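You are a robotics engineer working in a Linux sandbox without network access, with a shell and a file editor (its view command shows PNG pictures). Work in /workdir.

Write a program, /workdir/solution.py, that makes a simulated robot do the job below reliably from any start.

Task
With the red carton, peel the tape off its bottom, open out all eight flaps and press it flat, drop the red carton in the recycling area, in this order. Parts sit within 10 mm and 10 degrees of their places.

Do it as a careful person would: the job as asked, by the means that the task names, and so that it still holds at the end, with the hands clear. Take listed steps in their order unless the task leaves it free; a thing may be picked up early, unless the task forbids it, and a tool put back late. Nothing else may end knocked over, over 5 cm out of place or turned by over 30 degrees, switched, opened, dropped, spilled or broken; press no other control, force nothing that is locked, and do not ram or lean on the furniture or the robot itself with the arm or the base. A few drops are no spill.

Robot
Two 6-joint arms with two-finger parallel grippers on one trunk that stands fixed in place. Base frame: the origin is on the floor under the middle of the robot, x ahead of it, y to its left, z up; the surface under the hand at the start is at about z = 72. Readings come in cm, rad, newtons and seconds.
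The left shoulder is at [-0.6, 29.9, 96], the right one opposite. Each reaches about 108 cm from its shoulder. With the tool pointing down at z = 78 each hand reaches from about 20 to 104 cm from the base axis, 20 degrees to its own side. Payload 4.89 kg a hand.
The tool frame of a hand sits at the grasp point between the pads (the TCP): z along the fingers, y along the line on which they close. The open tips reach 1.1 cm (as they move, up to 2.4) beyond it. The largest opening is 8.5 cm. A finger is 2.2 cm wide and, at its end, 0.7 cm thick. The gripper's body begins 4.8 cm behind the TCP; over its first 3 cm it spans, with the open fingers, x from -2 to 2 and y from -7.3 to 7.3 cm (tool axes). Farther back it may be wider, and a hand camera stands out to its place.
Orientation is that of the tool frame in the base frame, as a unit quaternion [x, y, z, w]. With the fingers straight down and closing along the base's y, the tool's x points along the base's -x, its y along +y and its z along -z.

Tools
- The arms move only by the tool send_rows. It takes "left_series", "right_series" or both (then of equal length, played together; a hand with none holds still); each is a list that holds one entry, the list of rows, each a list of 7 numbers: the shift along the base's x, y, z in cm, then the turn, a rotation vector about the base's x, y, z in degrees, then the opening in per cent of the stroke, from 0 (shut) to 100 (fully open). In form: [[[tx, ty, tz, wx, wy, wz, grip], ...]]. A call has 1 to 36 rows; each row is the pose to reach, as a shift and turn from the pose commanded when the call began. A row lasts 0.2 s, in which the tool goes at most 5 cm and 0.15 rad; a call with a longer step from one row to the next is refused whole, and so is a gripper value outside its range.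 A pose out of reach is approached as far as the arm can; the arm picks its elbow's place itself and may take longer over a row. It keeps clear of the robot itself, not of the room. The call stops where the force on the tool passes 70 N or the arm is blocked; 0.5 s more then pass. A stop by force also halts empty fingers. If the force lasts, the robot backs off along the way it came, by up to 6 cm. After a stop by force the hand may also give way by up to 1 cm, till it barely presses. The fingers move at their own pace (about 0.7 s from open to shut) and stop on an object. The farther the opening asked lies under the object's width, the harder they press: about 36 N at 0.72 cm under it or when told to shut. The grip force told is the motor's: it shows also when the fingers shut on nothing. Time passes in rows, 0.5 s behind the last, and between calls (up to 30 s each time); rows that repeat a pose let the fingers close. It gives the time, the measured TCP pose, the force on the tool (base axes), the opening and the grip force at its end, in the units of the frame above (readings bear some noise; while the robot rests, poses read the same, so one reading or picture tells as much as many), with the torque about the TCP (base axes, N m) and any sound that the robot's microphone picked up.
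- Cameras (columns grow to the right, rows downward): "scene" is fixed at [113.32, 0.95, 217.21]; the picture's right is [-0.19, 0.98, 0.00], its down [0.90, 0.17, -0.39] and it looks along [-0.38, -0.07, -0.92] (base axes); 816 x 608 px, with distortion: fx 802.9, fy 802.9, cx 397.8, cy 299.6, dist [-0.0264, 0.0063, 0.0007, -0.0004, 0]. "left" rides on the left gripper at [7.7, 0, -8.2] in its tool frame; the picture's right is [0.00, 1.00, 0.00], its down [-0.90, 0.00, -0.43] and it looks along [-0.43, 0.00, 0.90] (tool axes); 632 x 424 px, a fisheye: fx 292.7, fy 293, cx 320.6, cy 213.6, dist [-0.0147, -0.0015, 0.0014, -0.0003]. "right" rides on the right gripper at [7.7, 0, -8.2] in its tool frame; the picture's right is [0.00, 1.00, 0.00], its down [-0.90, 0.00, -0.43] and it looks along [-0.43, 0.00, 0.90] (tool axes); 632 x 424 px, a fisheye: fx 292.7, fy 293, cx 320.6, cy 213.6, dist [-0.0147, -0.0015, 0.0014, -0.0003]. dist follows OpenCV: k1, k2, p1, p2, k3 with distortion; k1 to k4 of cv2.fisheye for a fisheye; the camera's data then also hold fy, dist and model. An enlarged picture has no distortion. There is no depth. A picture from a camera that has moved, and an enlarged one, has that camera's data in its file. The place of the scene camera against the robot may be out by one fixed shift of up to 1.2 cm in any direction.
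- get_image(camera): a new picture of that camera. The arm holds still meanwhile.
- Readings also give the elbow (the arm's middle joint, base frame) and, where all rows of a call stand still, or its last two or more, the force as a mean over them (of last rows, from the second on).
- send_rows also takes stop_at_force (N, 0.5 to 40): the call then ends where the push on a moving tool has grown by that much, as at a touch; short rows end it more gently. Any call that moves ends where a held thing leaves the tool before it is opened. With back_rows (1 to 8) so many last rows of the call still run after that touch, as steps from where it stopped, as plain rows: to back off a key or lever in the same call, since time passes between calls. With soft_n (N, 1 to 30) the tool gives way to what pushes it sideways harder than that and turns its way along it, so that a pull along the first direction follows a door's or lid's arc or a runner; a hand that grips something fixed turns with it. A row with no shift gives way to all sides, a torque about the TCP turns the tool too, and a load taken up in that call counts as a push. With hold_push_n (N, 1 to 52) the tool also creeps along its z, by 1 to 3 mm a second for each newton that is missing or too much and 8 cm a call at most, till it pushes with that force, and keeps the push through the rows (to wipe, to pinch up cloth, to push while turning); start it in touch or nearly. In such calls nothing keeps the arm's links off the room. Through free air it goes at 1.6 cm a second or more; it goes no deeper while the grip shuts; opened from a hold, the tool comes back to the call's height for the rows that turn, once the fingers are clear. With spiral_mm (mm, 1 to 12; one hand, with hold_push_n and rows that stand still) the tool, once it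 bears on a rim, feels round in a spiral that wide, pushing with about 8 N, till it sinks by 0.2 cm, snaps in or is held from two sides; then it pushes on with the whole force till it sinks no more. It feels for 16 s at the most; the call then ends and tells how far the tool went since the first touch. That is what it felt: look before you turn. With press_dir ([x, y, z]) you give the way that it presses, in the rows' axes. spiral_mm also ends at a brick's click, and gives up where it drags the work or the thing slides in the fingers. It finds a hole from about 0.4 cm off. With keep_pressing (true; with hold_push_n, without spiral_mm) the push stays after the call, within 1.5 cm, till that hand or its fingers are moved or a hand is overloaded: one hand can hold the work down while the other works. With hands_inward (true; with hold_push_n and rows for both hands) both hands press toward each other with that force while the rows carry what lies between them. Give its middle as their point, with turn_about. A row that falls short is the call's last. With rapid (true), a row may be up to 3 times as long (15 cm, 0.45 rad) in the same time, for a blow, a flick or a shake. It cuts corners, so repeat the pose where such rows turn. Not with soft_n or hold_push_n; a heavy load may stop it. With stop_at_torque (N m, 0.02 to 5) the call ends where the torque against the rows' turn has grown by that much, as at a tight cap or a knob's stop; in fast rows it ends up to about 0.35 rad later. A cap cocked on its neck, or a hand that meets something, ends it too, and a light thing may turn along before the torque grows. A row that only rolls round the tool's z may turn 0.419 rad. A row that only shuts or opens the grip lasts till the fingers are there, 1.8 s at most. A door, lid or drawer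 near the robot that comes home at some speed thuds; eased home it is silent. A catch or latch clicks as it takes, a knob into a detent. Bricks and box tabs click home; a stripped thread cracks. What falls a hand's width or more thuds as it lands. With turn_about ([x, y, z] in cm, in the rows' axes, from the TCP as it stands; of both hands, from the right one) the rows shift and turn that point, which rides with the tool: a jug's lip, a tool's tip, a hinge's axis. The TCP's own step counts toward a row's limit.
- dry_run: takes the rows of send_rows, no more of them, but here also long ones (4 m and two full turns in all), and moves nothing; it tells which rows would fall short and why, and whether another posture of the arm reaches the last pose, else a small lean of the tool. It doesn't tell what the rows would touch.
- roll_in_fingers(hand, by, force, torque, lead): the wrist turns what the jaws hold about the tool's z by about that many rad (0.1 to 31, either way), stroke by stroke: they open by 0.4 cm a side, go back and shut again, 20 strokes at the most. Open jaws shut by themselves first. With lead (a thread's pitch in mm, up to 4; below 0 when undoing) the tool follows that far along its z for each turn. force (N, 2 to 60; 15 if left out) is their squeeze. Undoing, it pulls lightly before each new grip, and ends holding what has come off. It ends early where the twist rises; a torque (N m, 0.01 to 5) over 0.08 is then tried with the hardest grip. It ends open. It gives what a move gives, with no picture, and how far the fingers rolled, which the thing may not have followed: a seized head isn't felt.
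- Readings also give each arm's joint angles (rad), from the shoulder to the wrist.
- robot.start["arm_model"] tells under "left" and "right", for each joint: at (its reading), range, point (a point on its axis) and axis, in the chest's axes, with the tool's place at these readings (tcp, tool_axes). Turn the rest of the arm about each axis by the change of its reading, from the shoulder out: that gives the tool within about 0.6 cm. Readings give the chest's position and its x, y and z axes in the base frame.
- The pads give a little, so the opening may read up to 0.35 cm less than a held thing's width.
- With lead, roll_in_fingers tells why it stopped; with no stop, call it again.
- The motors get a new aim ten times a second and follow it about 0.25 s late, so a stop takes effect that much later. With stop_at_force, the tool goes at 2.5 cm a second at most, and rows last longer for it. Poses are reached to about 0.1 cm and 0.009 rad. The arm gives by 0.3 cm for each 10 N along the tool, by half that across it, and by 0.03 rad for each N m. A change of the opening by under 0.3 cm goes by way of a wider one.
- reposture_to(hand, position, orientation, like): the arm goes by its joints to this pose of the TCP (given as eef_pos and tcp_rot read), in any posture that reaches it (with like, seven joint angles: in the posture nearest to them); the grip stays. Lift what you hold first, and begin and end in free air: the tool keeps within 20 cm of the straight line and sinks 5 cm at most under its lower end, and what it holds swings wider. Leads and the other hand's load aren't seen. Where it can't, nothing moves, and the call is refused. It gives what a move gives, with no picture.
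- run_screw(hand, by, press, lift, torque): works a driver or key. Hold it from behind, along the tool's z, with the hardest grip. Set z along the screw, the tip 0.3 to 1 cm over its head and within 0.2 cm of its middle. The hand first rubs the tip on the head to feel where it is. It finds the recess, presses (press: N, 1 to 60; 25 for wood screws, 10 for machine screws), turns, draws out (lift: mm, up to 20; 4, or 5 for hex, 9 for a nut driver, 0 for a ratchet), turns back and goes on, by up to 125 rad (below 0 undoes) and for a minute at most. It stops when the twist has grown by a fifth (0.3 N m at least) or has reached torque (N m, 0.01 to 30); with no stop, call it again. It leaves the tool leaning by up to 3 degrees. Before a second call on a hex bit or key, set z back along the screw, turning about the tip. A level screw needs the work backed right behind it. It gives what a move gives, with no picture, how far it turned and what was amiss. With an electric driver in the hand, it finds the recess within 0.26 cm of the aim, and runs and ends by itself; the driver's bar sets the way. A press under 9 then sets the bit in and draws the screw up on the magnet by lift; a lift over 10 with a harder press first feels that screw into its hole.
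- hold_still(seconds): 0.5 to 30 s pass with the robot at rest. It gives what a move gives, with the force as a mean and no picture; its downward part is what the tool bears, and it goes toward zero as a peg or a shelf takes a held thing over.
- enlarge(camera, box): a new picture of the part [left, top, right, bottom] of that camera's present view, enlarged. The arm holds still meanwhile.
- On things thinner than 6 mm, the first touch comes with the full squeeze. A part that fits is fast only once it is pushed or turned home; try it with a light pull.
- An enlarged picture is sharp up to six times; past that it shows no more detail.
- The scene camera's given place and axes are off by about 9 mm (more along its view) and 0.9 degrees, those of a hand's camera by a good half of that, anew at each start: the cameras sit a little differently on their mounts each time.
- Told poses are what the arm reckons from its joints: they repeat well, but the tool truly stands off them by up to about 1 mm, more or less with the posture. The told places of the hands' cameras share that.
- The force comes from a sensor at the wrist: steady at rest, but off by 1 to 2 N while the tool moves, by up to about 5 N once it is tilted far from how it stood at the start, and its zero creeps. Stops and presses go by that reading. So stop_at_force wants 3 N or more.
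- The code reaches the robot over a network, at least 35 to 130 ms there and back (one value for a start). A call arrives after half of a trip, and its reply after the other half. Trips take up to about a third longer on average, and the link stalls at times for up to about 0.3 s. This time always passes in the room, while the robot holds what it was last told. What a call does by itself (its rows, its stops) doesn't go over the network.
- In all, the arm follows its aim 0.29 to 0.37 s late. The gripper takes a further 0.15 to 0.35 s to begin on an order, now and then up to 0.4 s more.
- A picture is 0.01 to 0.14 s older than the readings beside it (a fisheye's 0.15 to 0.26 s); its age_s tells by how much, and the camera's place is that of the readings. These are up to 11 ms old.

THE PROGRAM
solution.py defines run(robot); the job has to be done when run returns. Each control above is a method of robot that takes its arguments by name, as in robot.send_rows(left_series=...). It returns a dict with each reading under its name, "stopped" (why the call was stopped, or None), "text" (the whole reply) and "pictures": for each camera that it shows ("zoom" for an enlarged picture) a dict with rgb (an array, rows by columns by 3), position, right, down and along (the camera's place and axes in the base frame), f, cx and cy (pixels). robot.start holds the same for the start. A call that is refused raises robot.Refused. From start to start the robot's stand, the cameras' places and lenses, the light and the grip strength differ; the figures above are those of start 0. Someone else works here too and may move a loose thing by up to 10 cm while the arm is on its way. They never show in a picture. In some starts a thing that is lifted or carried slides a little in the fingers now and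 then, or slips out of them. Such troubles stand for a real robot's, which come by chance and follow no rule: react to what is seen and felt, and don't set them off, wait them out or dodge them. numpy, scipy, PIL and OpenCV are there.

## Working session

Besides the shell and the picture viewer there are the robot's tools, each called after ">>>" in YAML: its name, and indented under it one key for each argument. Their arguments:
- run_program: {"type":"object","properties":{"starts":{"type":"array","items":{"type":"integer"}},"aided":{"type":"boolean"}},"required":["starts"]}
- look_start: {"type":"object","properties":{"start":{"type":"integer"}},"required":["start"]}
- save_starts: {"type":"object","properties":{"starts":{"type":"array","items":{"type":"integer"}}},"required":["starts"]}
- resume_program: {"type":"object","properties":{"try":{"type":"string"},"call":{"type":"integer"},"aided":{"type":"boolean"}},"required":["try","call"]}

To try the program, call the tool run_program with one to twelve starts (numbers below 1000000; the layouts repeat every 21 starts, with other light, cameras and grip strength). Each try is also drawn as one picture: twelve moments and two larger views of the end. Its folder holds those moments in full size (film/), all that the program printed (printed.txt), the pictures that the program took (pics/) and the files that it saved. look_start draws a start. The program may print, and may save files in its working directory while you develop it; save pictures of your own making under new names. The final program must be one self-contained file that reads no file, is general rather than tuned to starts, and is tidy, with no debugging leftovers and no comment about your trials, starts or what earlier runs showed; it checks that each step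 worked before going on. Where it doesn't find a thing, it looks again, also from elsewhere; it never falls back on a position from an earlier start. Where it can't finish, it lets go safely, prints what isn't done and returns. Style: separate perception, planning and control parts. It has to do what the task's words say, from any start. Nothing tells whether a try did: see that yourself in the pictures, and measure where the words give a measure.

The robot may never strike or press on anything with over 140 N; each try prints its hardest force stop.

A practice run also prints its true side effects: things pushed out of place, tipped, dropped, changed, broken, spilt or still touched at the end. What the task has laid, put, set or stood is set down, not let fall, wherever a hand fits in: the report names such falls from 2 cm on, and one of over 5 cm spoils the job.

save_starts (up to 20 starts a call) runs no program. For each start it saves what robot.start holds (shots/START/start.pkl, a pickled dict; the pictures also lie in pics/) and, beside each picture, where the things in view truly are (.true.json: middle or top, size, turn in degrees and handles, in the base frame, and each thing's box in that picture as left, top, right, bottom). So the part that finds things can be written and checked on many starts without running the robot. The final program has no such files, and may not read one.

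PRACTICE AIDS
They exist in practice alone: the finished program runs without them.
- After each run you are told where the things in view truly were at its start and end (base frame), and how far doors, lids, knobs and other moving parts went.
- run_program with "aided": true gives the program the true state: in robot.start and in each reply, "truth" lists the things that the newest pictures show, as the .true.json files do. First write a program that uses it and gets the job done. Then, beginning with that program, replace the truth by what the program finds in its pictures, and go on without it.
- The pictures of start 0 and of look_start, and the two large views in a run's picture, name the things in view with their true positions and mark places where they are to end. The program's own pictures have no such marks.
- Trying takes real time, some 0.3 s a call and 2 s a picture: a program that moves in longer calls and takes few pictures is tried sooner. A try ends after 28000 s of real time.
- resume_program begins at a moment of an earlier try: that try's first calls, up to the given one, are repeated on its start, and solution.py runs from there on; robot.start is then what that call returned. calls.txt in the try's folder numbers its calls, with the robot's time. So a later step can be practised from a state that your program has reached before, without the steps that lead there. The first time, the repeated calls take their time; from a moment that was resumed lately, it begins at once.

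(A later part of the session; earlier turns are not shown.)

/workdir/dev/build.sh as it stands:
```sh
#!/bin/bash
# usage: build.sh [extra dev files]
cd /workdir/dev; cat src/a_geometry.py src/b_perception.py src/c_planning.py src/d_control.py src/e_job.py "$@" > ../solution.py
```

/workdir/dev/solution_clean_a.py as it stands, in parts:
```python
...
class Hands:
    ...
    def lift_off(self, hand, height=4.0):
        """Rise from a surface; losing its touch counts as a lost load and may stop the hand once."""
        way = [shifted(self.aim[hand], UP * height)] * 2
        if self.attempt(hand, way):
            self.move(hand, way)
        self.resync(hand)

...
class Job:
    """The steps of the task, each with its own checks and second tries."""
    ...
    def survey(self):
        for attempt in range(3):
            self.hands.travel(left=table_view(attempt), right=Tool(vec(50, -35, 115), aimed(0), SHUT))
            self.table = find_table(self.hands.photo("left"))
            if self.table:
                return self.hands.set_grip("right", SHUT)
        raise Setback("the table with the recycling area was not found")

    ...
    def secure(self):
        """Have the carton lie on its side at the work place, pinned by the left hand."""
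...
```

>>> run_program:
  starts: [108,109,110,111,112,113,114,115,116,117,118,119]

```text
start 108: the program ran to its end; ended at 372 s after 204 calls; force stops 0; side effects: none; picture: runs/054_start108/film.png
truly, at the start (base frame, cm): red carton middle [59.0, -21.0, 80.8], turned -87.0 degrees; recycling area top [88.5, 12.0, 72.0], turned -90.0 degrees; red carton top front flap middle [55.2, -21.2, 91.9], turned to -53.3 degrees (shut 90.0, open 0.0); red carton top right flap middle [72.5, -26.3, 92.4], turned to 51.2 degrees (shut 90.0, open 0.0); red carton top left flap middle [71.9, -12.9, 93.7], turned to 27.4 degrees (shut 90.0, open 0.0); red carton side panel middle [72.7, -30.0, 80.8], turned to -0.0 degrees (shut 0.0, open 88.0); green-marked carton top front flap middle [88.2, -44.0, 95.6], turned to -1.0 degrees (shut 90.0, open 0.0); red carton top back flap middle [87.7, -19.7, 93.3], turned to -28.7 degrees (shut 90.0, open 0.0)
truly, at the end (base frame, cm): red carton middle [101.9, 11.8, 72.7], turned 1.0 degrees; recycling area top [88.5, 12.0, 72.0], turned -90.0 degrees; green-marked carton top front flap middle [88.2, -44.0, 95.6], turned to -1.0 degrees (shut 90.0, open 0.0)
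truly, parts that move: red carton top front flap turns from 90 (shut) to 0 (open) degrees: -53.3 at the start, -54.5 to 0.3 on the way, -1.2 at the end; red carton top right flap turns from 90 (shut) to 0 (open) degrees: 51.2 at the start, -0.1 to 51.4 on the way, 1.1 at the end; red carton top left flap turns from 90 (shut) to 0 (open) degrees: 27.4 at the start, -90.9 to 27.4 on the way, 0.1 at the end; red carton side panel turns from 0 (shut) to 88 (open) degrees: -0 at the start, -0.8 to 88.5 on the way, 88.5 at the end; green-marked carton top front flap turns from 90 (shut) to 0 (open) degrees: -1 at the start, -1 to -1 on the way, -1 at the end; red carton top back flap turns from 90 (shut) to 0 (open) degrees: -28.7 at the start, -29.4 to -0 on the way, -0 at the end; red carton far side panel turns from 0 (shut) to 88 (open) degrees: 0 at the start, -0.8 to 88.5 on the way, 88.5 at the end; green-marked carton top left flap turns from 90 (shut) to 0 (open) degrees: 3 at the start, 3 to 3 on the way, 3 at the end
The red carton lies flat in the recycling area.

start 109: the program ran to its end; ended at 376 s after 204 calls; force stops 0; side effects: none; picture: runs/054_start109/film.png
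truly, at the start (base frame, cm): red carton middle [54.0, -11.0, 80.8], turned -87.0 degrees; recycling area top [83.5, 22.0, 72.0], turned -90.0 degrees; red carton top front flap middle [50.2, -11.2, 91.9], turned to -53.3 degrees (shut 90.0, open 0.0); red carton top left flap middle [66.9, -2.9, 93.7], turned to 27.4 degrees (shut 90.0, open 0.0); red carton top right flap middle [67.5, -16.3, 92.4], turned to 51.2 degrees (shut 90.0, open 0.0); red carton far side panel middle [66.8, -0.7, 80.8], turned to 0.0 degrees (shut 0.0, open 88.0); green-marked carton top front flap middle [83.2, -33.9, 95.6], turned to -1.0 degrees (shut 90.0, open 0.0); red carton side panel middle [67.7, -20.0, 80.8], turned to -0.0 degrees (shut 0.0, open 88.0); red carton top back flap middle [82.8, -9.7, 93.3], turned to -28.7 degrees (shut 90.0, open 0.0)
truly, at the end (base frame, cm): red carton middle [96.6, 21.7, 72.7], turned -1.0 degrees; recycling area top [83.5, 22.0, 72.0], turned -90.0 degrees; green-marked carton top front flap middle [83.2, -33.9, 95.6], turned to -1.0 degrees (shut 90.0, open 0.0)
truly, parts that move: red carton top front flap turns from 90 (shut) to 0 (open) degrees: -53.3 at the start, -55.5 to 0.3 on the way, -0.7 at the end; red carton top left flap turns from 90 (shut) to 0 (open) degrees: 27.4 at the start, -90 to 27.4 on the way, 0.1 at the end; red carton top right flap turns from 90 (shut) to 0 (open) degrees: 51.2 at the start, -0.1 to 51.6 on the way, 0.6 at the end; red carton far side panel turns from 0 (shut) to 88 (open) degrees: 0 at the start, -0.9 to 88.5 on the way, 88.5 at the end; green-marked carton top front flap turns from 90 (shut) to 0 (open) degrees: -1 at the start, -1 to -1 on the way, -1 at the end; red carton side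 panel turns from 0 (shut) to 88 (open) degrees: -0 at the start, -0.9 to 88.5 on the way, 88.5 at the end; red carton top back flap turns from 90 (shut) to 0 (open) degrees: -28.7 at the start, -29.8 to -0 on the way, -0 at the end; foil-lined carton top front flap turns from 90 (shut) to 0 (open) degrees: -35 at the start, -35 to -35 on the way, -35 at the end
The red carton lies flat in the recycling area.

start 110: the program ran to its end; ended at 386 s after 205 calls; force stops 0; side effects: none; picture: runs/054_start110/film.png
truly, at the start (base frame, cm): red carton middle [64.0, -21.0, 80.8], turned -87.0 degrees; recycling area top [93.5, 12.0, 72.0], turned -90.0 degrees; red carton top front flap middle [60.2, -21.2, 91.9], turned to -53.3 degrees (shut 90.0, open 0.0); red carton top right flap middle [77.5, -26.3, 92.4], turned to 51.2 degrees (shut 90.0, open 0.0); red carton top left flap middle [76.9, -12.9, 93.7], turned to 27.4 degrees (shut 90.0, open 0.0); red carton side panel middle [77.7, -30.0, 80.8], turned to -0.0 degrees (shut 0.0, open 88.0)
truly, at the end (base frame, cm): red carton middle [106.3, 12.2, 72.7], turned -1.0 degrees; recycling area top [93.5, 12.0, 72.0], turned -90.0 degrees; green-marked carton top front flap middle [93.3, -43.9, 95.6], turned to -1.0 degrees (shut 90.0, open 0.0)
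truly, parts that move: red carton top front flap turns from 90 (shut) to 0 (open) degrees: -53.3 at the start, -55.4 to 0.2 on the way, -1.6 at the end; red carton top right flap turns from 90 (shut) to 0 (open) degrees: 51.2 at the start, -0 to 51.6 on the way, 1.2 at the end; red carton top left flap turns from 90 (shut) to 0 (open) degrees: 27.4 at the start, -91.9 to 27.4 on the way, 0.1 at the end; red carton side panel turns from 0 (shut) to 88 (open) degrees: -0 at the start, -0.9 to 88.5 on the way, 88.5 at the end; red carton top back flap turns from 90 (shut) to 0 (open) degrees: -28.7 at the start, -29.8 to -0 on the way, -0 at the end; red carton far side panel turns from 0 (shut) to 88 (open) degrees: 0 at the start, -1 to 88.5 on the way, 88.5 at the end; green-marked carton top front flap turns from 90 (shut) to 0 (open) degrees: -1 at the start, -1 to -1 on the way, -1 at the end; red carton bottom front flap turns from 90 (shut) to 0 (open) degrees: 89.9 at the start, -5.4 to 92.4 on the way, 0 at the end
The red carton lies flat in the recycling area.

start 111: the program ran to its end; ended at 393 s after 204 calls; force stops 0; side effects: none; picture: runs/054_start111/film.png
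truly, at the start (base frame, cm): red carton middle [59.0, -21.0, 80.8], turned -87.0 degrees; recycling area top [88.5, 12.0, 72.0], turned -90.0 degrees; red carton top left flap middle [71.9, -12.9, 93.7], turned to 27.4 degrees (shut 90.0, open 0.0); red carton top front flap middle [55.2, -21.2, 91.9], turned to -53.3 degrees (shut 90.0, open 0.0); red carton top right flap middle [72.5, -26.3, 92.4], turned to 51.2 degrees (shut 90.0, open 0.0); red carton far side panel middle [71.8, -10.7, 80.8], turned to 0.0 degrees (shut 0.0, open 88.0)
truly, at the end (base frame, cm): red carton middle [101.7, 11.9, 72.7], turned 0.0 degrees; recycling area top [88.5, 12.0, 72.0], turned -90.0 degrees; green-marked carton top front flap middle [88.2, -44.0, 95.6], turned to -1.0 degrees (shut 90.0, open 0.0)
truly, parts that move: red carton top left flap turns from 90 (shut) to 0 (open) degrees: 27.4 at the start, -90.5 to 27.4 on the way, 0.1 at the end; red carton top front flap turns from 90 (shut) to 0 (open) degrees: -53.3 at the start, -55.4 to 0.3 on the way, -1.1 at the end; red carton top right flap turns from 90 (shut) to 0 (open) degrees: 51.2 at the start, -0.1 to 51.5 on the way, 0.9 at the end; red carton far side panel turns from 0 (shut) to 88 (open) degrees: 0 at the start, -0.9 to 88.5 on the way, 88.5 at the end; red carton side panel turns from 0 (shut) to 88 (open) degrees: -0 at the start, -0.9 to 88.5 on the way, 88.5 at the end; green-marked carton top front flap turns from 90 (shut) to 0 (open) degrees: -1 at the start, -1 to -1 on the way, -1 at the end; red carton top back flap turns from 90 (shut) to 0 (open) degrees: -28.7 at the start, -29.4 to -0 on the way, -0 at the end; green-marked carton top left flap turns from 90 (shut) to 0 (open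) degrees: 3 at the start, 3 to 3 on the way, 3 at the end
The red carton lies flat in the recycling area.

start 112: the program ran to its end; ended at 378 s after 204 calls; force stops 0; side effects: none; picture: runs/054_start112/film.png
truly, at the start (base frame, cm): red carton middle [54.0, -11.0, 80.8], turned -87.0 degrees; recycling area top [83.5, 22.0, 72.0], turned -90.0 degrees; red carton top front flap middle [50.2, -11.2, 91.9], turned to -53.3 degrees (shut 90.0, open 0.0); red carton top right flap middle [67.5, -16.3, 92.4], turned to 51.2 degrees (shut 90.0, open 0.0); red carton top left flap middle [66.9, -2.9, 93.7], turned to 27.4 degrees (shut 90.0, open 0.0); red carton side panel middle [67.7, -20.0, 80.8], turned to -0.0 degrees (shut 0.0, open 88.0); green-marked carton top front flap middle [83.2, -33.9, 95.6], turned to -1.0 degrees (shut 90.0, open 0.0); red carton far side panel middle [66.8, -0.7, 80.8], turned to 0.0 degrees (shut 0.0, open 88.0); red carton top back flap middle [82.8, -9.7, 93.3], turned to -28.7 degrees (shut 90.0, open 0.0); red carton bottom front flap middle [58.8, -10.8, 72.5], turned to 89.9 degrees (shut 90.0, open 0.0); red carton bottom right flap middle [67.5, -15.3, 72.2], turned to 90.2 degrees (shut 90.0, open 0.0); red carton tape length middle [67.2, -10.4, 72.0], turned to 0.4 degrees (shut 0.0, open 165.0); green-marked carton middle [83.3, -34.0, 82.2], turned -94.0 degrees; red carton end panel middle [80.5, -9.7, 80.7], turned to 0.0 degrees (shut 0.0, open 88.0)
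truly, at the end (base frame, cm): red carton middle [96.5, 21.4, 72.7], turned 0.0 degrees; recycling area top [83.5, 22.0, 72.0], turned -90.0 degrees; green-marked carton top front flap middle [83.2, -33.9, 95.6], turned to -1.0 degrees (shut 90.0, open 0.0)
truly, parts that move: red carton top front flap turns from 90 (shut) to 0 (open) degrees: -53.3 at the start, -54.9 to 0.3 on the way, -1.8 at the end; red carton top right flap turns from 90 (shut) to 0 (open) degrees: 51.2 at the start, -0.1 to 51.7 on the way, 1.5 at the end; red carton top left flap turns from 90 (shut) to 0 (open) degrees: 27.4 at the start, -89.9 to 27.4 on the way, 0.1 at the end; red carton side panel turns from 0 (shut) to 88 (open) degrees: -0 at the start, -0.9 to 88.5 on the way, 88.5 at the end; green-marked carton top front flap turns from 90 (shut) to 0 (open) degrees: -1 at the start, -1 to -1 on the way, -1 at the end; red carton far side panel turns from 0 (shut) to 88 (open) degrees: 0 at the start, -0.9 to 88.5 on the way, 88.5 at the end; red carton top back flap turns from 90 (shut) to 0 (open) degrees: -28.7 at the start, -29.4 to -0 on the way, -0 at the end; red carton bottom front flap turns from 90 (shut) to 0 (open) degrees: 89.9 at the start, -5.5 to 92.4 on the way, 0 at the end
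The red carton lies flat in the recycling area.

start 113: the program ran to its end; ended at 393 s after 204 calls; force stops 0; side effects: none; picture: runs/054_start113/film.png
truly, at the start (base frame, cm): red carton middle [64.0, -21.0, 80.8], turned -87.0 degrees; recycling area top [93.5, 12.0, 72.0], turned -90.0 degrees; red carton top front flap middle [60.2, -21.2, 91.9], turned to -53.3 degrees (shut 90.0, open 0.0); red carton top right flap middle [77.5, -26.3, 92.4], turned to 51.2 degrees (shut 90.0, open 0.0); red carton top left flap middle [76.9, -12.9, 93.7], turned to 27.4 degrees (shut 90.0, open 0.0); red carton side panel middle [77.7, -30.0, 80.8], turned to -0.0 degrees (shut 0.0, open 88.0); red carton bottom front flap middle [68.8, -20.8, 72.5], turned to 89.9 degrees (shut 90.0, open 0.0)
truly, at the end (base frame, cm): red carton middle [105.9, 11.4, 72.7], turned 0.0 degrees; recycling area top [93.5, 12.0, 72.0], turned -90.0 degrees; green-marked carton top front flap middle [93.2, -44.0, 95.6], turned to -1.0 degrees (shut 90.0, open 0.0)
truly, parts that move: red carton top front flap turns from 90 (shut) to 0 (open) degrees: -53.3 at the start, -54.4 to 0.3 on the way, -1.4 at the end; red carton top right flap turns from 90 (shut) to 0 (open) degrees: 51.2 at the start, -0 to 51.5 on the way, 1.2 at the end; red carton top left flap turns from 90 (shut) to 0 (open) degrees: 27.4 at the start, -89.8 to 27.4 on the way, 0.1 at the end; red carton side panel turns from 0 (shut) to 88 (open) degrees: -0 at the start, -0.5 to 88.5 on the way, 88.5 at the end; red carton bottom front flap turns from 90 (shut) to 0 (open) degrees: 89.9 at the start, -5.4 to 93.3 on the way, -0.1 at the end; red carton top back flap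 turns from 90 (shut) to 0 (open) degrees: -28.7 at the start, -29.4 to -0 on the way, -0 at the end; green-marked carton top front flap turns from 90 (shut) to 0 (open) degrees: -1 at the start, -1 to -1 on the way, -1 at the end; red carton far side panel turns from 0 (shut) to 88 (open) degrees: 0 at the start, -0.5 to 88.5 on the way, 88.5 at the end
The red carton lies flat in the recycling area.

start 114: the program ran to its end; ended at 373 s after 204 calls; force stops 0; side effects: none; picture: runs/054_start114/film.png
truly, at the start (base frame, cm): red carton middle [59.0, -21.0, 80.8], turned -87.0 degrees; recycling area top [88.5, 12.0, 72.0], turned -90.0 degrees; red carton top front flap middle [55.2, -21.2, 91.9], turned to -53.3 degrees (shut 90.0, open 0.0); red carton top right flap middle [72.5, -26.3, 92.4], turned to 51.2 degrees (shut 90.0, open 0.0); red carton top left flap middle [71.9, -12.9, 93.7], turned to 27.4 degrees (shut 90.0, open 0.0); red carton side panel middle [72.7, -30.0, 80.8], turned to -0.0 degrees (shut 0.0, open 88.0); green-marked carton top front flap middle [88.2, -44.0, 95.6], turned to -1.0 degrees (shut 90.0, open 0.0); red carton top back flap middle [87.7, -19.7, 93.3], turned to -28.7 degrees (shut 90.0, open 0.0); red carton bottom front flap middle [63.8, -20.8, 72.5], turned to 89.9 degrees (shut 90.0, open 0.0); red carton far side panel middle [71.8, -10.7, 80.8], turned to 0.0 degrees (shut 0.0, open 88.0)
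truly, at the end (base frame, cm): red carton middle [102.1, 11.2, 72.7], turned 0.0 degrees; recycling area top [88.5, 12.0, 72.0], turned -90.0 degrees; green-marked carton top front flap middle [88.2, -44.0, 95.6], turned to -1.0 degrees (shut 90.0, open 0.0)
truly, parts that move: red carton top front flap turns from 90 (shut) to 0 (open) degrees: -53.3 at the start, -55.4 to 0.3 on the way, -0.8 at the end; red carton top right flap turns from 90 (shut) to 0 (open) degrees: 51.2 at the start, -0.1 to 51.5 on the way, 0.6 at the end; red carton top left flap turns from 90 (shut) to 0 (open) degrees: 27.4 at the start, -90.3 to 27.4 on the way, 0.1 at the end; red carton side panel turns from 0 (shut) to 88 (open) degrees: -0 at the start, -0.9 to 88.5 on the way, 88.5 at the end; green-marked carton top front flap turns from 90 (shut) to 0 (open) degrees: -1 at the start, -1 to -1 on the way, -1 at the end; red carton top back flap turns from 90 (shut) to 0 (open) degrees: -28.7 at the start, -29.5 to -0 on the way, -0 at the end; red carton bottom front flap turns from 90 (shut) to 0 (open) degrees: 89.9 at the start, -5.3 to 91 on the way, 0 at the end; red carton far side panel turns from 0 (shut) to 88 (open) degrees: 0 at the start, -0.9 to 88.5 on the way, 88.5 at the end
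The red carton lies flat in the recycling area.

start 115: the program ran to its end; ended at 388 s after 210 calls; force stops 0; side effects: none; picture: runs/054_start115/film.png
truly, at the start (base frame, cm): red carton middle [54.0, -11.0, 80.8], turned -87.0 degrees; recycling area top [83.5, 22.0, 72.0], turned -90.0 degrees; red carton top front flap middle [50.2, -11.2, 91.9], turned to -53.3 degrees (shut 90.0, open 0.0); red carton top left flap middle [66.9, -2.9, 93.7], turned to 27.4 degrees (shut 90.0, open 0.0); red carton top right flap middle [67.5, -16.3, 92.4], turned to 51.2 degrees (shut 90.0, open 0.0); red carton far side panel middle [66.8, -0.7, 80.8], turned to 0.0 degrees (shut 0.0, open 88.0); green-marked carton top front flap middle [83.3, -33.9, 95.6], turned to -1.0 degrees (shut 90.0, open 0.0); red carton side panel middle [67.7, -20.0, 80.8], turned to -0.0 degrees (shut 0.0, open 88.0)
truly, at the end (base frame, cm): red carton middle [96.8, 21.8, 72.7], turned 1.0 degrees; recycling area top [83.5, 22.0, 72.0], turned -90.0 degrees; green-marked carton top front flap middle [83.3, -33.9, 95.6], turned to -1.0 degrees (shut 90.0, open 0.0)
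truly, parts that move: red carton top front flap turns from 90 (shut) to 0 (open) degrees: -53.3 at the start, -56.3 to 0.3 on the way, -1.2 at the end; red carton top left flap turns from 90 (shut) to 0 (open) degrees: 27.4 at the start, -89.6 to 27.4 on the way, 0.1 at the end; red carton top right flap turns from 90 (shut) to 0 (open) degrees: 51.2 at the start, -0.1 to 52.7 on the way, 1.1 at the end; red carton far side panel turns from 0 (shut) to 88 (open) degrees: 0 at the start, -1 to 88.5 on the way, 88.5 at the end; green-marked carton top front flap turns from 90 (shut) to 0 (open) degrees: -1 at the start, -1 to -1 on the way, -1 at the end; red carton side panel turns from 0 (shut) to 88 (open) degrees: -0 at the start, -0.9 to 88.5 on the way, 88.5 at the end; red carton top back flap turns from 90 (shut) to 0 (open) degrees: -28.7 at the start, -30.2 to -0 on the way, -0 at the end; foil-lined carton top front flap turns from 90 (shut) to 0 (open) degrees: -35 at the start, -35 to -35 on the way, -35 at the end
The red carton lies flat in the recycling area.

start 116: the program ran to its end; ended at 385 s after 204 calls; force stops 0; side effects: none; picture: runs/054_start116/film.png
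truly, at the start (base frame, cm): red carton middle [64.0, -21.0, 80.8], turned -87.0 degrees; recycling area top [93.5, 12.0, 72.0], turned -90.0 degrees; red carton top front flap middle [60.2, -21.2, 91.9], turned to -53.3 degrees (shut 90.0, open 0.0); red carton top right flap middle [77.5, -26.3, 92.4], turned to 51.2 degrees (shut 90.0, open 0.0); red carton top left flap middle [76.9, -12.9, 93.7], turned to 27.4 degrees (shut 90.0, open 0.0); red carton side panel middle [77.7, -30.0, 80.8], turned to -0.0 degrees (shut 0.0, open 88.0); red carton bottom front flap middle [68.8, -20.8, 72.5], turned to 89.9 degrees (shut 90.0, open 0.0); red carton far side panel middle [76.8, -10.8, 80.8], turned to 0.0 degrees (shut 0.0, open 88.0); green-marked carton top front flap middle [93.2, -44.0, 95.6], turned to -1.0 degrees (shut 90.0, open 0.0); red carton top back flap middle [92.7, -19.7, 93.3], turned to -28.7 degrees (shut 90.0, open 0.0)
truly, at the end (base frame, cm): red carton middle [105.9, 12.6, 72.7], turned 1.0 degrees; recycling area top [93.5, 12.0, 72.0], turned -90.0 degrees; green-marked carton top front flap middle [93.2, -44.0, 95.6], turned to -1.0 degrees (shut 90.0, open 0.0)
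truly, parts that move: red carton top front flap turns from 90 (shut) to 0 (open) degrees: -53.3 at the start, -55.6 to 0.3 on the way, -1 at the end; red carton top right flap turns from 90 (shut) to 0 (open) degrees: 51.2 at the start, -0.1 to 52 on the way, 0.7 at the end; red carton top left flap turns from 90 (shut) to 0 (open) degrees: 27.4 at the start, -90.1 to 27.4 on the way, 0.1 at the end; red carton side panel turns from 0 (shut) to 88 (open) degrees: -0 at the start, -0.9 to 88.5 on the way, 88.5 at the end; red carton bottom front flap turns from 90 (shut) to 0 (open) degrees: 89.9 at the start, -5.4 to 92 on the way, -0.2 at the end; red carton far side panel turns from 0 (shut) to 88 (open) degrees: 0 at the start, -0.9 to 88.5 on the way, 88.5 at the end; green-marked carton top front flap turns from 90 (shut) to 0 (open) degrees: -1 at the start, -1 to -1 on the way, -1 at the end; red carton top back flap turns from 90 (shut) to 0 (open) degrees: -28.7 at the start, -30.2 to -0 on the way, -0 at the end
The red carton lies flat in the recycling area.

start 117: the program ran to its end; ended at 382 s after 204 calls; force stops 0; side effects: none; picture: runs/054_start117/film.png
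truly, at the start (base frame, cm): red carton middle [59.0, -21.0, 80.8], turned -87.0 degrees; recycling area top [88.5, 12.0, 72.0], turned -90.0 degrees; red carton top front flap middle [55.2, -21.2, 91.9], turned to -53.3 degrees (shut 90.0, open 0.0); red carton top right flap middle [72.5, -26.3, 92.4], turned to 51.2 degrees (shut 90.0, open 0.0); red carton top left flap middle [71.9, -12.9, 93.7], turned to 27.4 degrees (shut 90.0, open 0.0); red carton far side panel middle [71.8, -10.7, 80.8], turned to 0.0 degrees (shut 0.0, open 88.0); red carton side panel middle [72.7, -30.0, 80.8], turned to -0.0 degrees (shut 0.0, open 88.0); red carton bottom front flap middle [63.8, -20.8, 72.5], turned to 89.9 degrees (shut 90.0, open 0.0); red carton top back flap middle [87.7, -19.7, 93.3], turned to -28.7 degrees (shut 90.0, open 0.0)
truly, at the end (base frame, cm): red carton middle [101.5, 10.8, 72.7], turned -1.0 degrees; recycling area top [88.5, 12.0, 72.0], turned -90.0 degrees; green-marked carton top front flap middle [88.2, -44.0, 95.6], turned to -1.0 degrees (shut 90.0, open 0.0)
truly, parts that move: red carton top front flap turns from 90 (shut) to 0 (open) degrees: -53.3 at the start, -54.7 to 0.3 on the way, -1.7 at the end; red carton top right flap turns from 90 (shut) to 0 (open) degrees: 51.2 at the start, -0.1 to 51.5 on the way, 1.5 at the end; red carton top left flap turns from 90 (shut) to 0 (open) degrees: 27.4 at the start, -90.6 to 27.4 on the way, 0.1 at the end; red carton far side panel turns from 0 (shut) to 88 (open) degrees: 0 at the start, -0.8 to 88.5 on the way, 88.5 at the end; red carton side panel turns from 0 (shut) to 88 (open) degrees: -0 at the start, -0.8 to 88.5 on the way, 88.5 at the end; red carton bottom front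 flap turns from 90 (shut) to 0 (open) degrees: 89.9 at the start, -5.5 to 93.2 on the way, 0 at the end; red carton top back flap turns from 90 (shut) to 0 (open) degrees: -28.7 at the start, -29.6 to 0.1 on the way, -0 at the end; green-marked carton top front flap turns from 90 (shut) to 0 (open) degrees: -1 at the start, -1 to -1 on the way, -1 at the end
The red carton lies flat in the recycling area.

start 118: the program ran to its end; ended at 409 s after 206 calls; force stops 0; side effects: none; picture: runs/054_start118/film.png
truly, at the start (base frame, cm): red carton middle [54.0, -11.0, 80.8], turned -87.0 degrees; recycling area top [83.5, 22.0, 72.0], turned -90.0 degrees; green-marked carton top front flap middle [83.2, -33.9, 95.6], turned to -1.0 degrees (shut 90.0, open 0.0); red carton top left flap middle [66.9, -2.9, 93.7], turned to 27.4 degrees (shut 90.0, open 0.0); red carton top right flap middle [67.5, -16.3, 92.4], turned to 51.2 degrees (shut 90.0, open 0.0); red carton top front flap middle [50.2, -11.2, 91.9], turned to -53.3 degrees (shut 90.0, open 0.0); foil-lined carton top front flap middle [83.4, -50.5, 90.6], turned to -35.0 degrees (shut 90.0, open 0.0); red carton far side panel middle [66.8, -0.7, 80.8], turned to 0.0 degrees (shut 0.0, open 88.0); red carton side panel middle [67.7, -20.0, 80.8], turned to -0.0 degrees (shut 0.0, open 88.0); green-marked carton top right flap middle [95.3, -42.4, 96.0], turned to 1.0 degrees (shut 90.0, open 0.0); green-marked carton middle [83.3, -34.0, 82.2], turned -94.0 degrees; green-marked carton top left flap middle [96.3, -27.1, 96.0], turned to 3.0 degrees (shut 90.0, open 0.0); red carton top back flap middle [82.8, -9.7, 93.3], turned to -28.7 degrees (shut 90.0, open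 0.0); plain carton top front flap middle [85.0, -66.4, 94.5], turned to 2.0 degrees (shut 90.0, open 0.0)
truly, at the end (base frame, cm): red carton middle [96.9, 22.2, 72.7], turned 0.0 degrees; recycling area top [83.5, 22.0, 72.0], turned -90.0 degrees; green-marked carton top front flap middle [83.2, -33.9, 95.6], turned to -1.0 degrees (shut 90.0, open 0.0)
truly, parts that move: green-marked carton top front flap turns from 90 (shut) to 0 (open) degrees: -1 at the start, -1 to -1 on the way, -1 at the end; red carton top left flap turns from 90 (shut) to 0 (open) degrees: 27.4 at the start, -90.3 to 27.4 on the way, 0.1 at the end; red carton top right flap turns from 90 (shut) to 0 (open) degrees: 51.2 at the start, -0 to 51.9 on the way, 1.5 at the end; red carton top front flap turns from 90 (shut) to 0 (open) degrees: -53.3 at the start, -55.4 to 0.3 on the way, -1.7 at the end; foil-lined carton top front flap turns from 90 (shut) to 0 (open) degrees: -35 at the start, -35 to -35 on the way, -35 at the end; red carton far side panel turns from 0 (shut) to 88 (open) degrees: 0 at the start, -0.5 to 88.5 on the way, 88.5 at the end; red carton side panel turns from 0 (shut) to 88 (open) degrees: -0 at the start, -0.5 to 88.5 on the way, 88.5 at the end; green-marked carton top right flap turns from 90 (shut) to 0 (open) degrees: 1 at the start, 1 to 1 on the way, 1 at the end
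The red carton lies flat in the recycling area.

start 119: the program ran to its end; ended at 385 s after 204 calls; force stops 0; side effects: none; picture: runs/054_start119/film.png
truly, at the start (base frame, cm): red carton middle [64.0, -21.0, 80.8], turned -87.0 degrees; recycling area top [93.5, 12.0, 72.0], turned -90.0 degrees; red carton top front flap middle [60.2, -21.2, 91.9], turned to -53.3 degrees (shut 90.0, open 0.0); red carton top left flap middle [76.9, -12.9, 93.7], turned to 27.4 degrees (shut 90.0, open 0.0); red carton top right flap middle [77.5, -26.3, 92.4], turned to 51.2 degrees (shut 90.0, open 0.0)
truly, at the end (base frame, cm): red carton middle [106.1, 10.9, 72.7], turned 0.0 degrees; recycling area top [93.5, 12.0, 72.0], turned -90.0 degrees; green-marked carton top front flap middle [93.3, -43.9, 95.6], turned to -1.0 degrees (shut 90.0, open 0.0)
truly, parts that move: red carton top front flap turns from 90 (shut) to 0 (open) degrees: -53.3 at the start, -56 to 0.3 on the way, -1 at the end; red carton top left flap turns from 90 (shut) to 0 (open) degrees: 27.4 at the start, -89.6 to 27.4 on the way, 0.1 at the end; red carton top right flap turns from 90 (shut) to 0 (open) degrees: 51.2 at the start, -0 to 51.7 on the way, 1 at the end; red carton side panel turns from 0 (shut) to 88 (open) degrees: -0 at the start, -0.9 to 88.5 on the way, 88.5 at the end; red carton top back flap turns from 90 (shut) to 0 (open) degrees: -28.7 at the start, -30 to -0 on the way, -0 at the end; green-marked carton top front flap turns from 90 (shut) to 0 (open) degrees: -1 at the start, -1 to -1 on the way, -1 at the end; red carton far side panel turns from 0 (shut) to 88 (open) degrees: 0 at the start, -0.9 to 88.5 on the way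, 88.5 at the end; red carton bottom front flap turns from 90 (shut) to 0 (open) degrees: 89.9 at the start, -5.4 to 91.3 on the way, -0.2 at the end
The red carton lies flat in the recycling area.
```

```bash
cd /workdir/runs; python3 - <<'E'
import cv2,numpy as np,glob
ims=[]
for s in range(108,120):
    f=sorted(glob.glob(f'054_start{s}/film/*.png'))[-1]; im=cv2.imread(f)[:,50:590]
    im=cv2.resize(im,(405,300),interpolation=cv2.INTER_AREA); cv2.putText(im,str(s),(5,22),0,0.7,(0,255,255),2); ims.append(im)
cv2.imwrite('/workdir/v/m.jpg',np.vstack([np.hstack(ims[i:i+4]) for i in (0,4,8)]))
E
head -12 054_start108/calls.txt | cut -c1-200; for s in 110 115 118; do echo == $s; diff <(awk '{$1="";print}' 054_start108/calls.txt | sed -E 's/[0-9.]+ s//; s/[0-9.]+//g' | cut -c1-60) <(awk '{$1="";print}' 054_start$s/calls.txt | sed -E 's/[0-9.]+ s//; s/[0-9.]+//g' | cut -c1-60) | head -24; done; cat 054_start1*/printed.txt | sort | uniq -c
```

```text
1 2.2 s send_rows
2 2.3 s get_image
3 3.2 s send_rows
4 3.3 s get_image
5 3.3 s get_image
6 3.4 s get_image
7 6.3 s send_rows
8 6.4 s get_image
9 6.5 s get_image
10 13.6 s send_rows
11 13.7 s get_image
12 13.8 s get_image
== 110
41a42
>   send_rows
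== 115
14a15,20
>   get_image
>   send_rows
>   get_image
>   get_image
>   send_rows
>   get_image
== 118
22a23,24
>   send_rows
>   send_rows
     12 The red carton lies flat in the recycling area.
```

View /workdir/v/m.jpg

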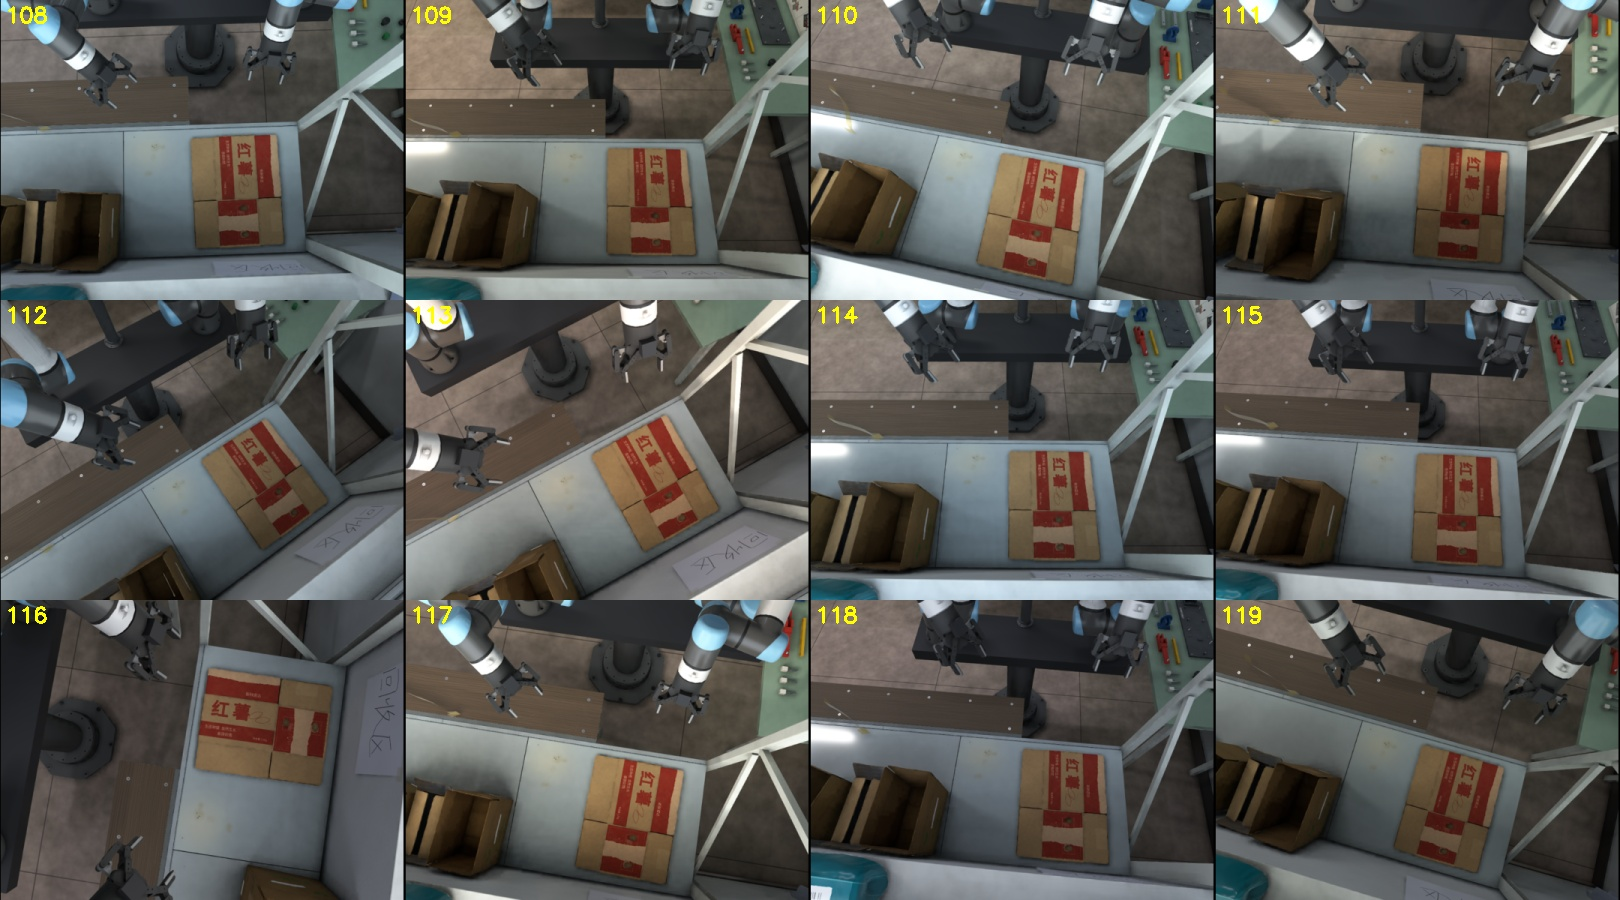

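View /workdir/runs/054_start115/film.png

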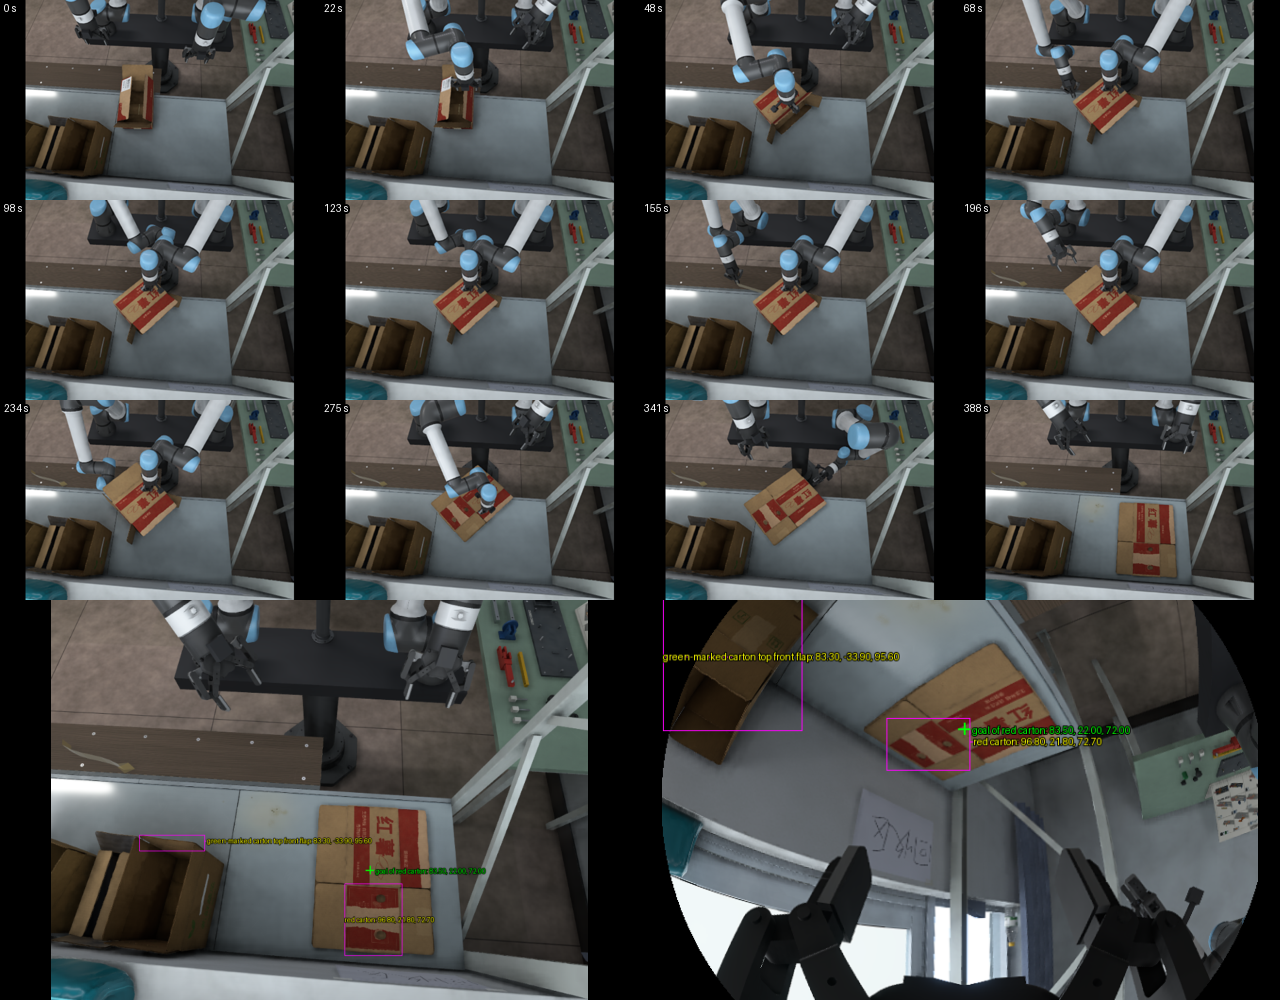

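```bash
cd /workdir/dev; sed -n 7,26p ../runs/054_start115/calls.txt | tr '\n' ';'; echo; cat > early.py <<'E'


# ---------------- throwaway: only the first part
def _short(robot):
    job = Job(robot); job.survey(); job.secure(); job.hands.lift_off('left')
_run0 = _short
E
./build.sh aid.py early.py; echo built; grep -h "see0[345] " ../runs/05[23]*/log.txt ../runs/049*/log.txt | grep still_there | awk '{print $3,$5}' | sed 's/.*tip_over/tip/; s/.*hold_down/hold/' | sort | uniq -c | head -40
```

```text
7 5.8 s send_rows;8 5.9 s get_image;9 6.0 s get_image;10 12.7 s send_rows;11 12.7 s get_image;12 12.8 s get_image;13 15.4 s send_rows;14 15.4 s get_image;15 15.5 s get_image;16 22.4 s send_rows;17 22.4 s get_image;18 22.5 s get_image;19 27.3 s send_rows;20 27.4 s get_image;21 29.5 s send_rows;22 32.0 s send_rows;23 34.7 s send_rows;24 42.6 s send_rows;25 46.0 s send_rows;26 47.9 s send_rows;
built
      1 tip/still_there fit0.73
      1 tip/still_there fit0.85
      1 tip/still_there fit0.86
      3 tip/still_there fit0.87
      4 tip/still_there fit0.88
      4 tip/still_there fit0.89
      3 tip/still_there fit0.90
      8 tip/still_there fit0.91
      8 tip/still_there fit0.92
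      9 tip/still_there fit0.93
      1 tip/still_there fit0.94
      1 tip/still_there fit0.95
```

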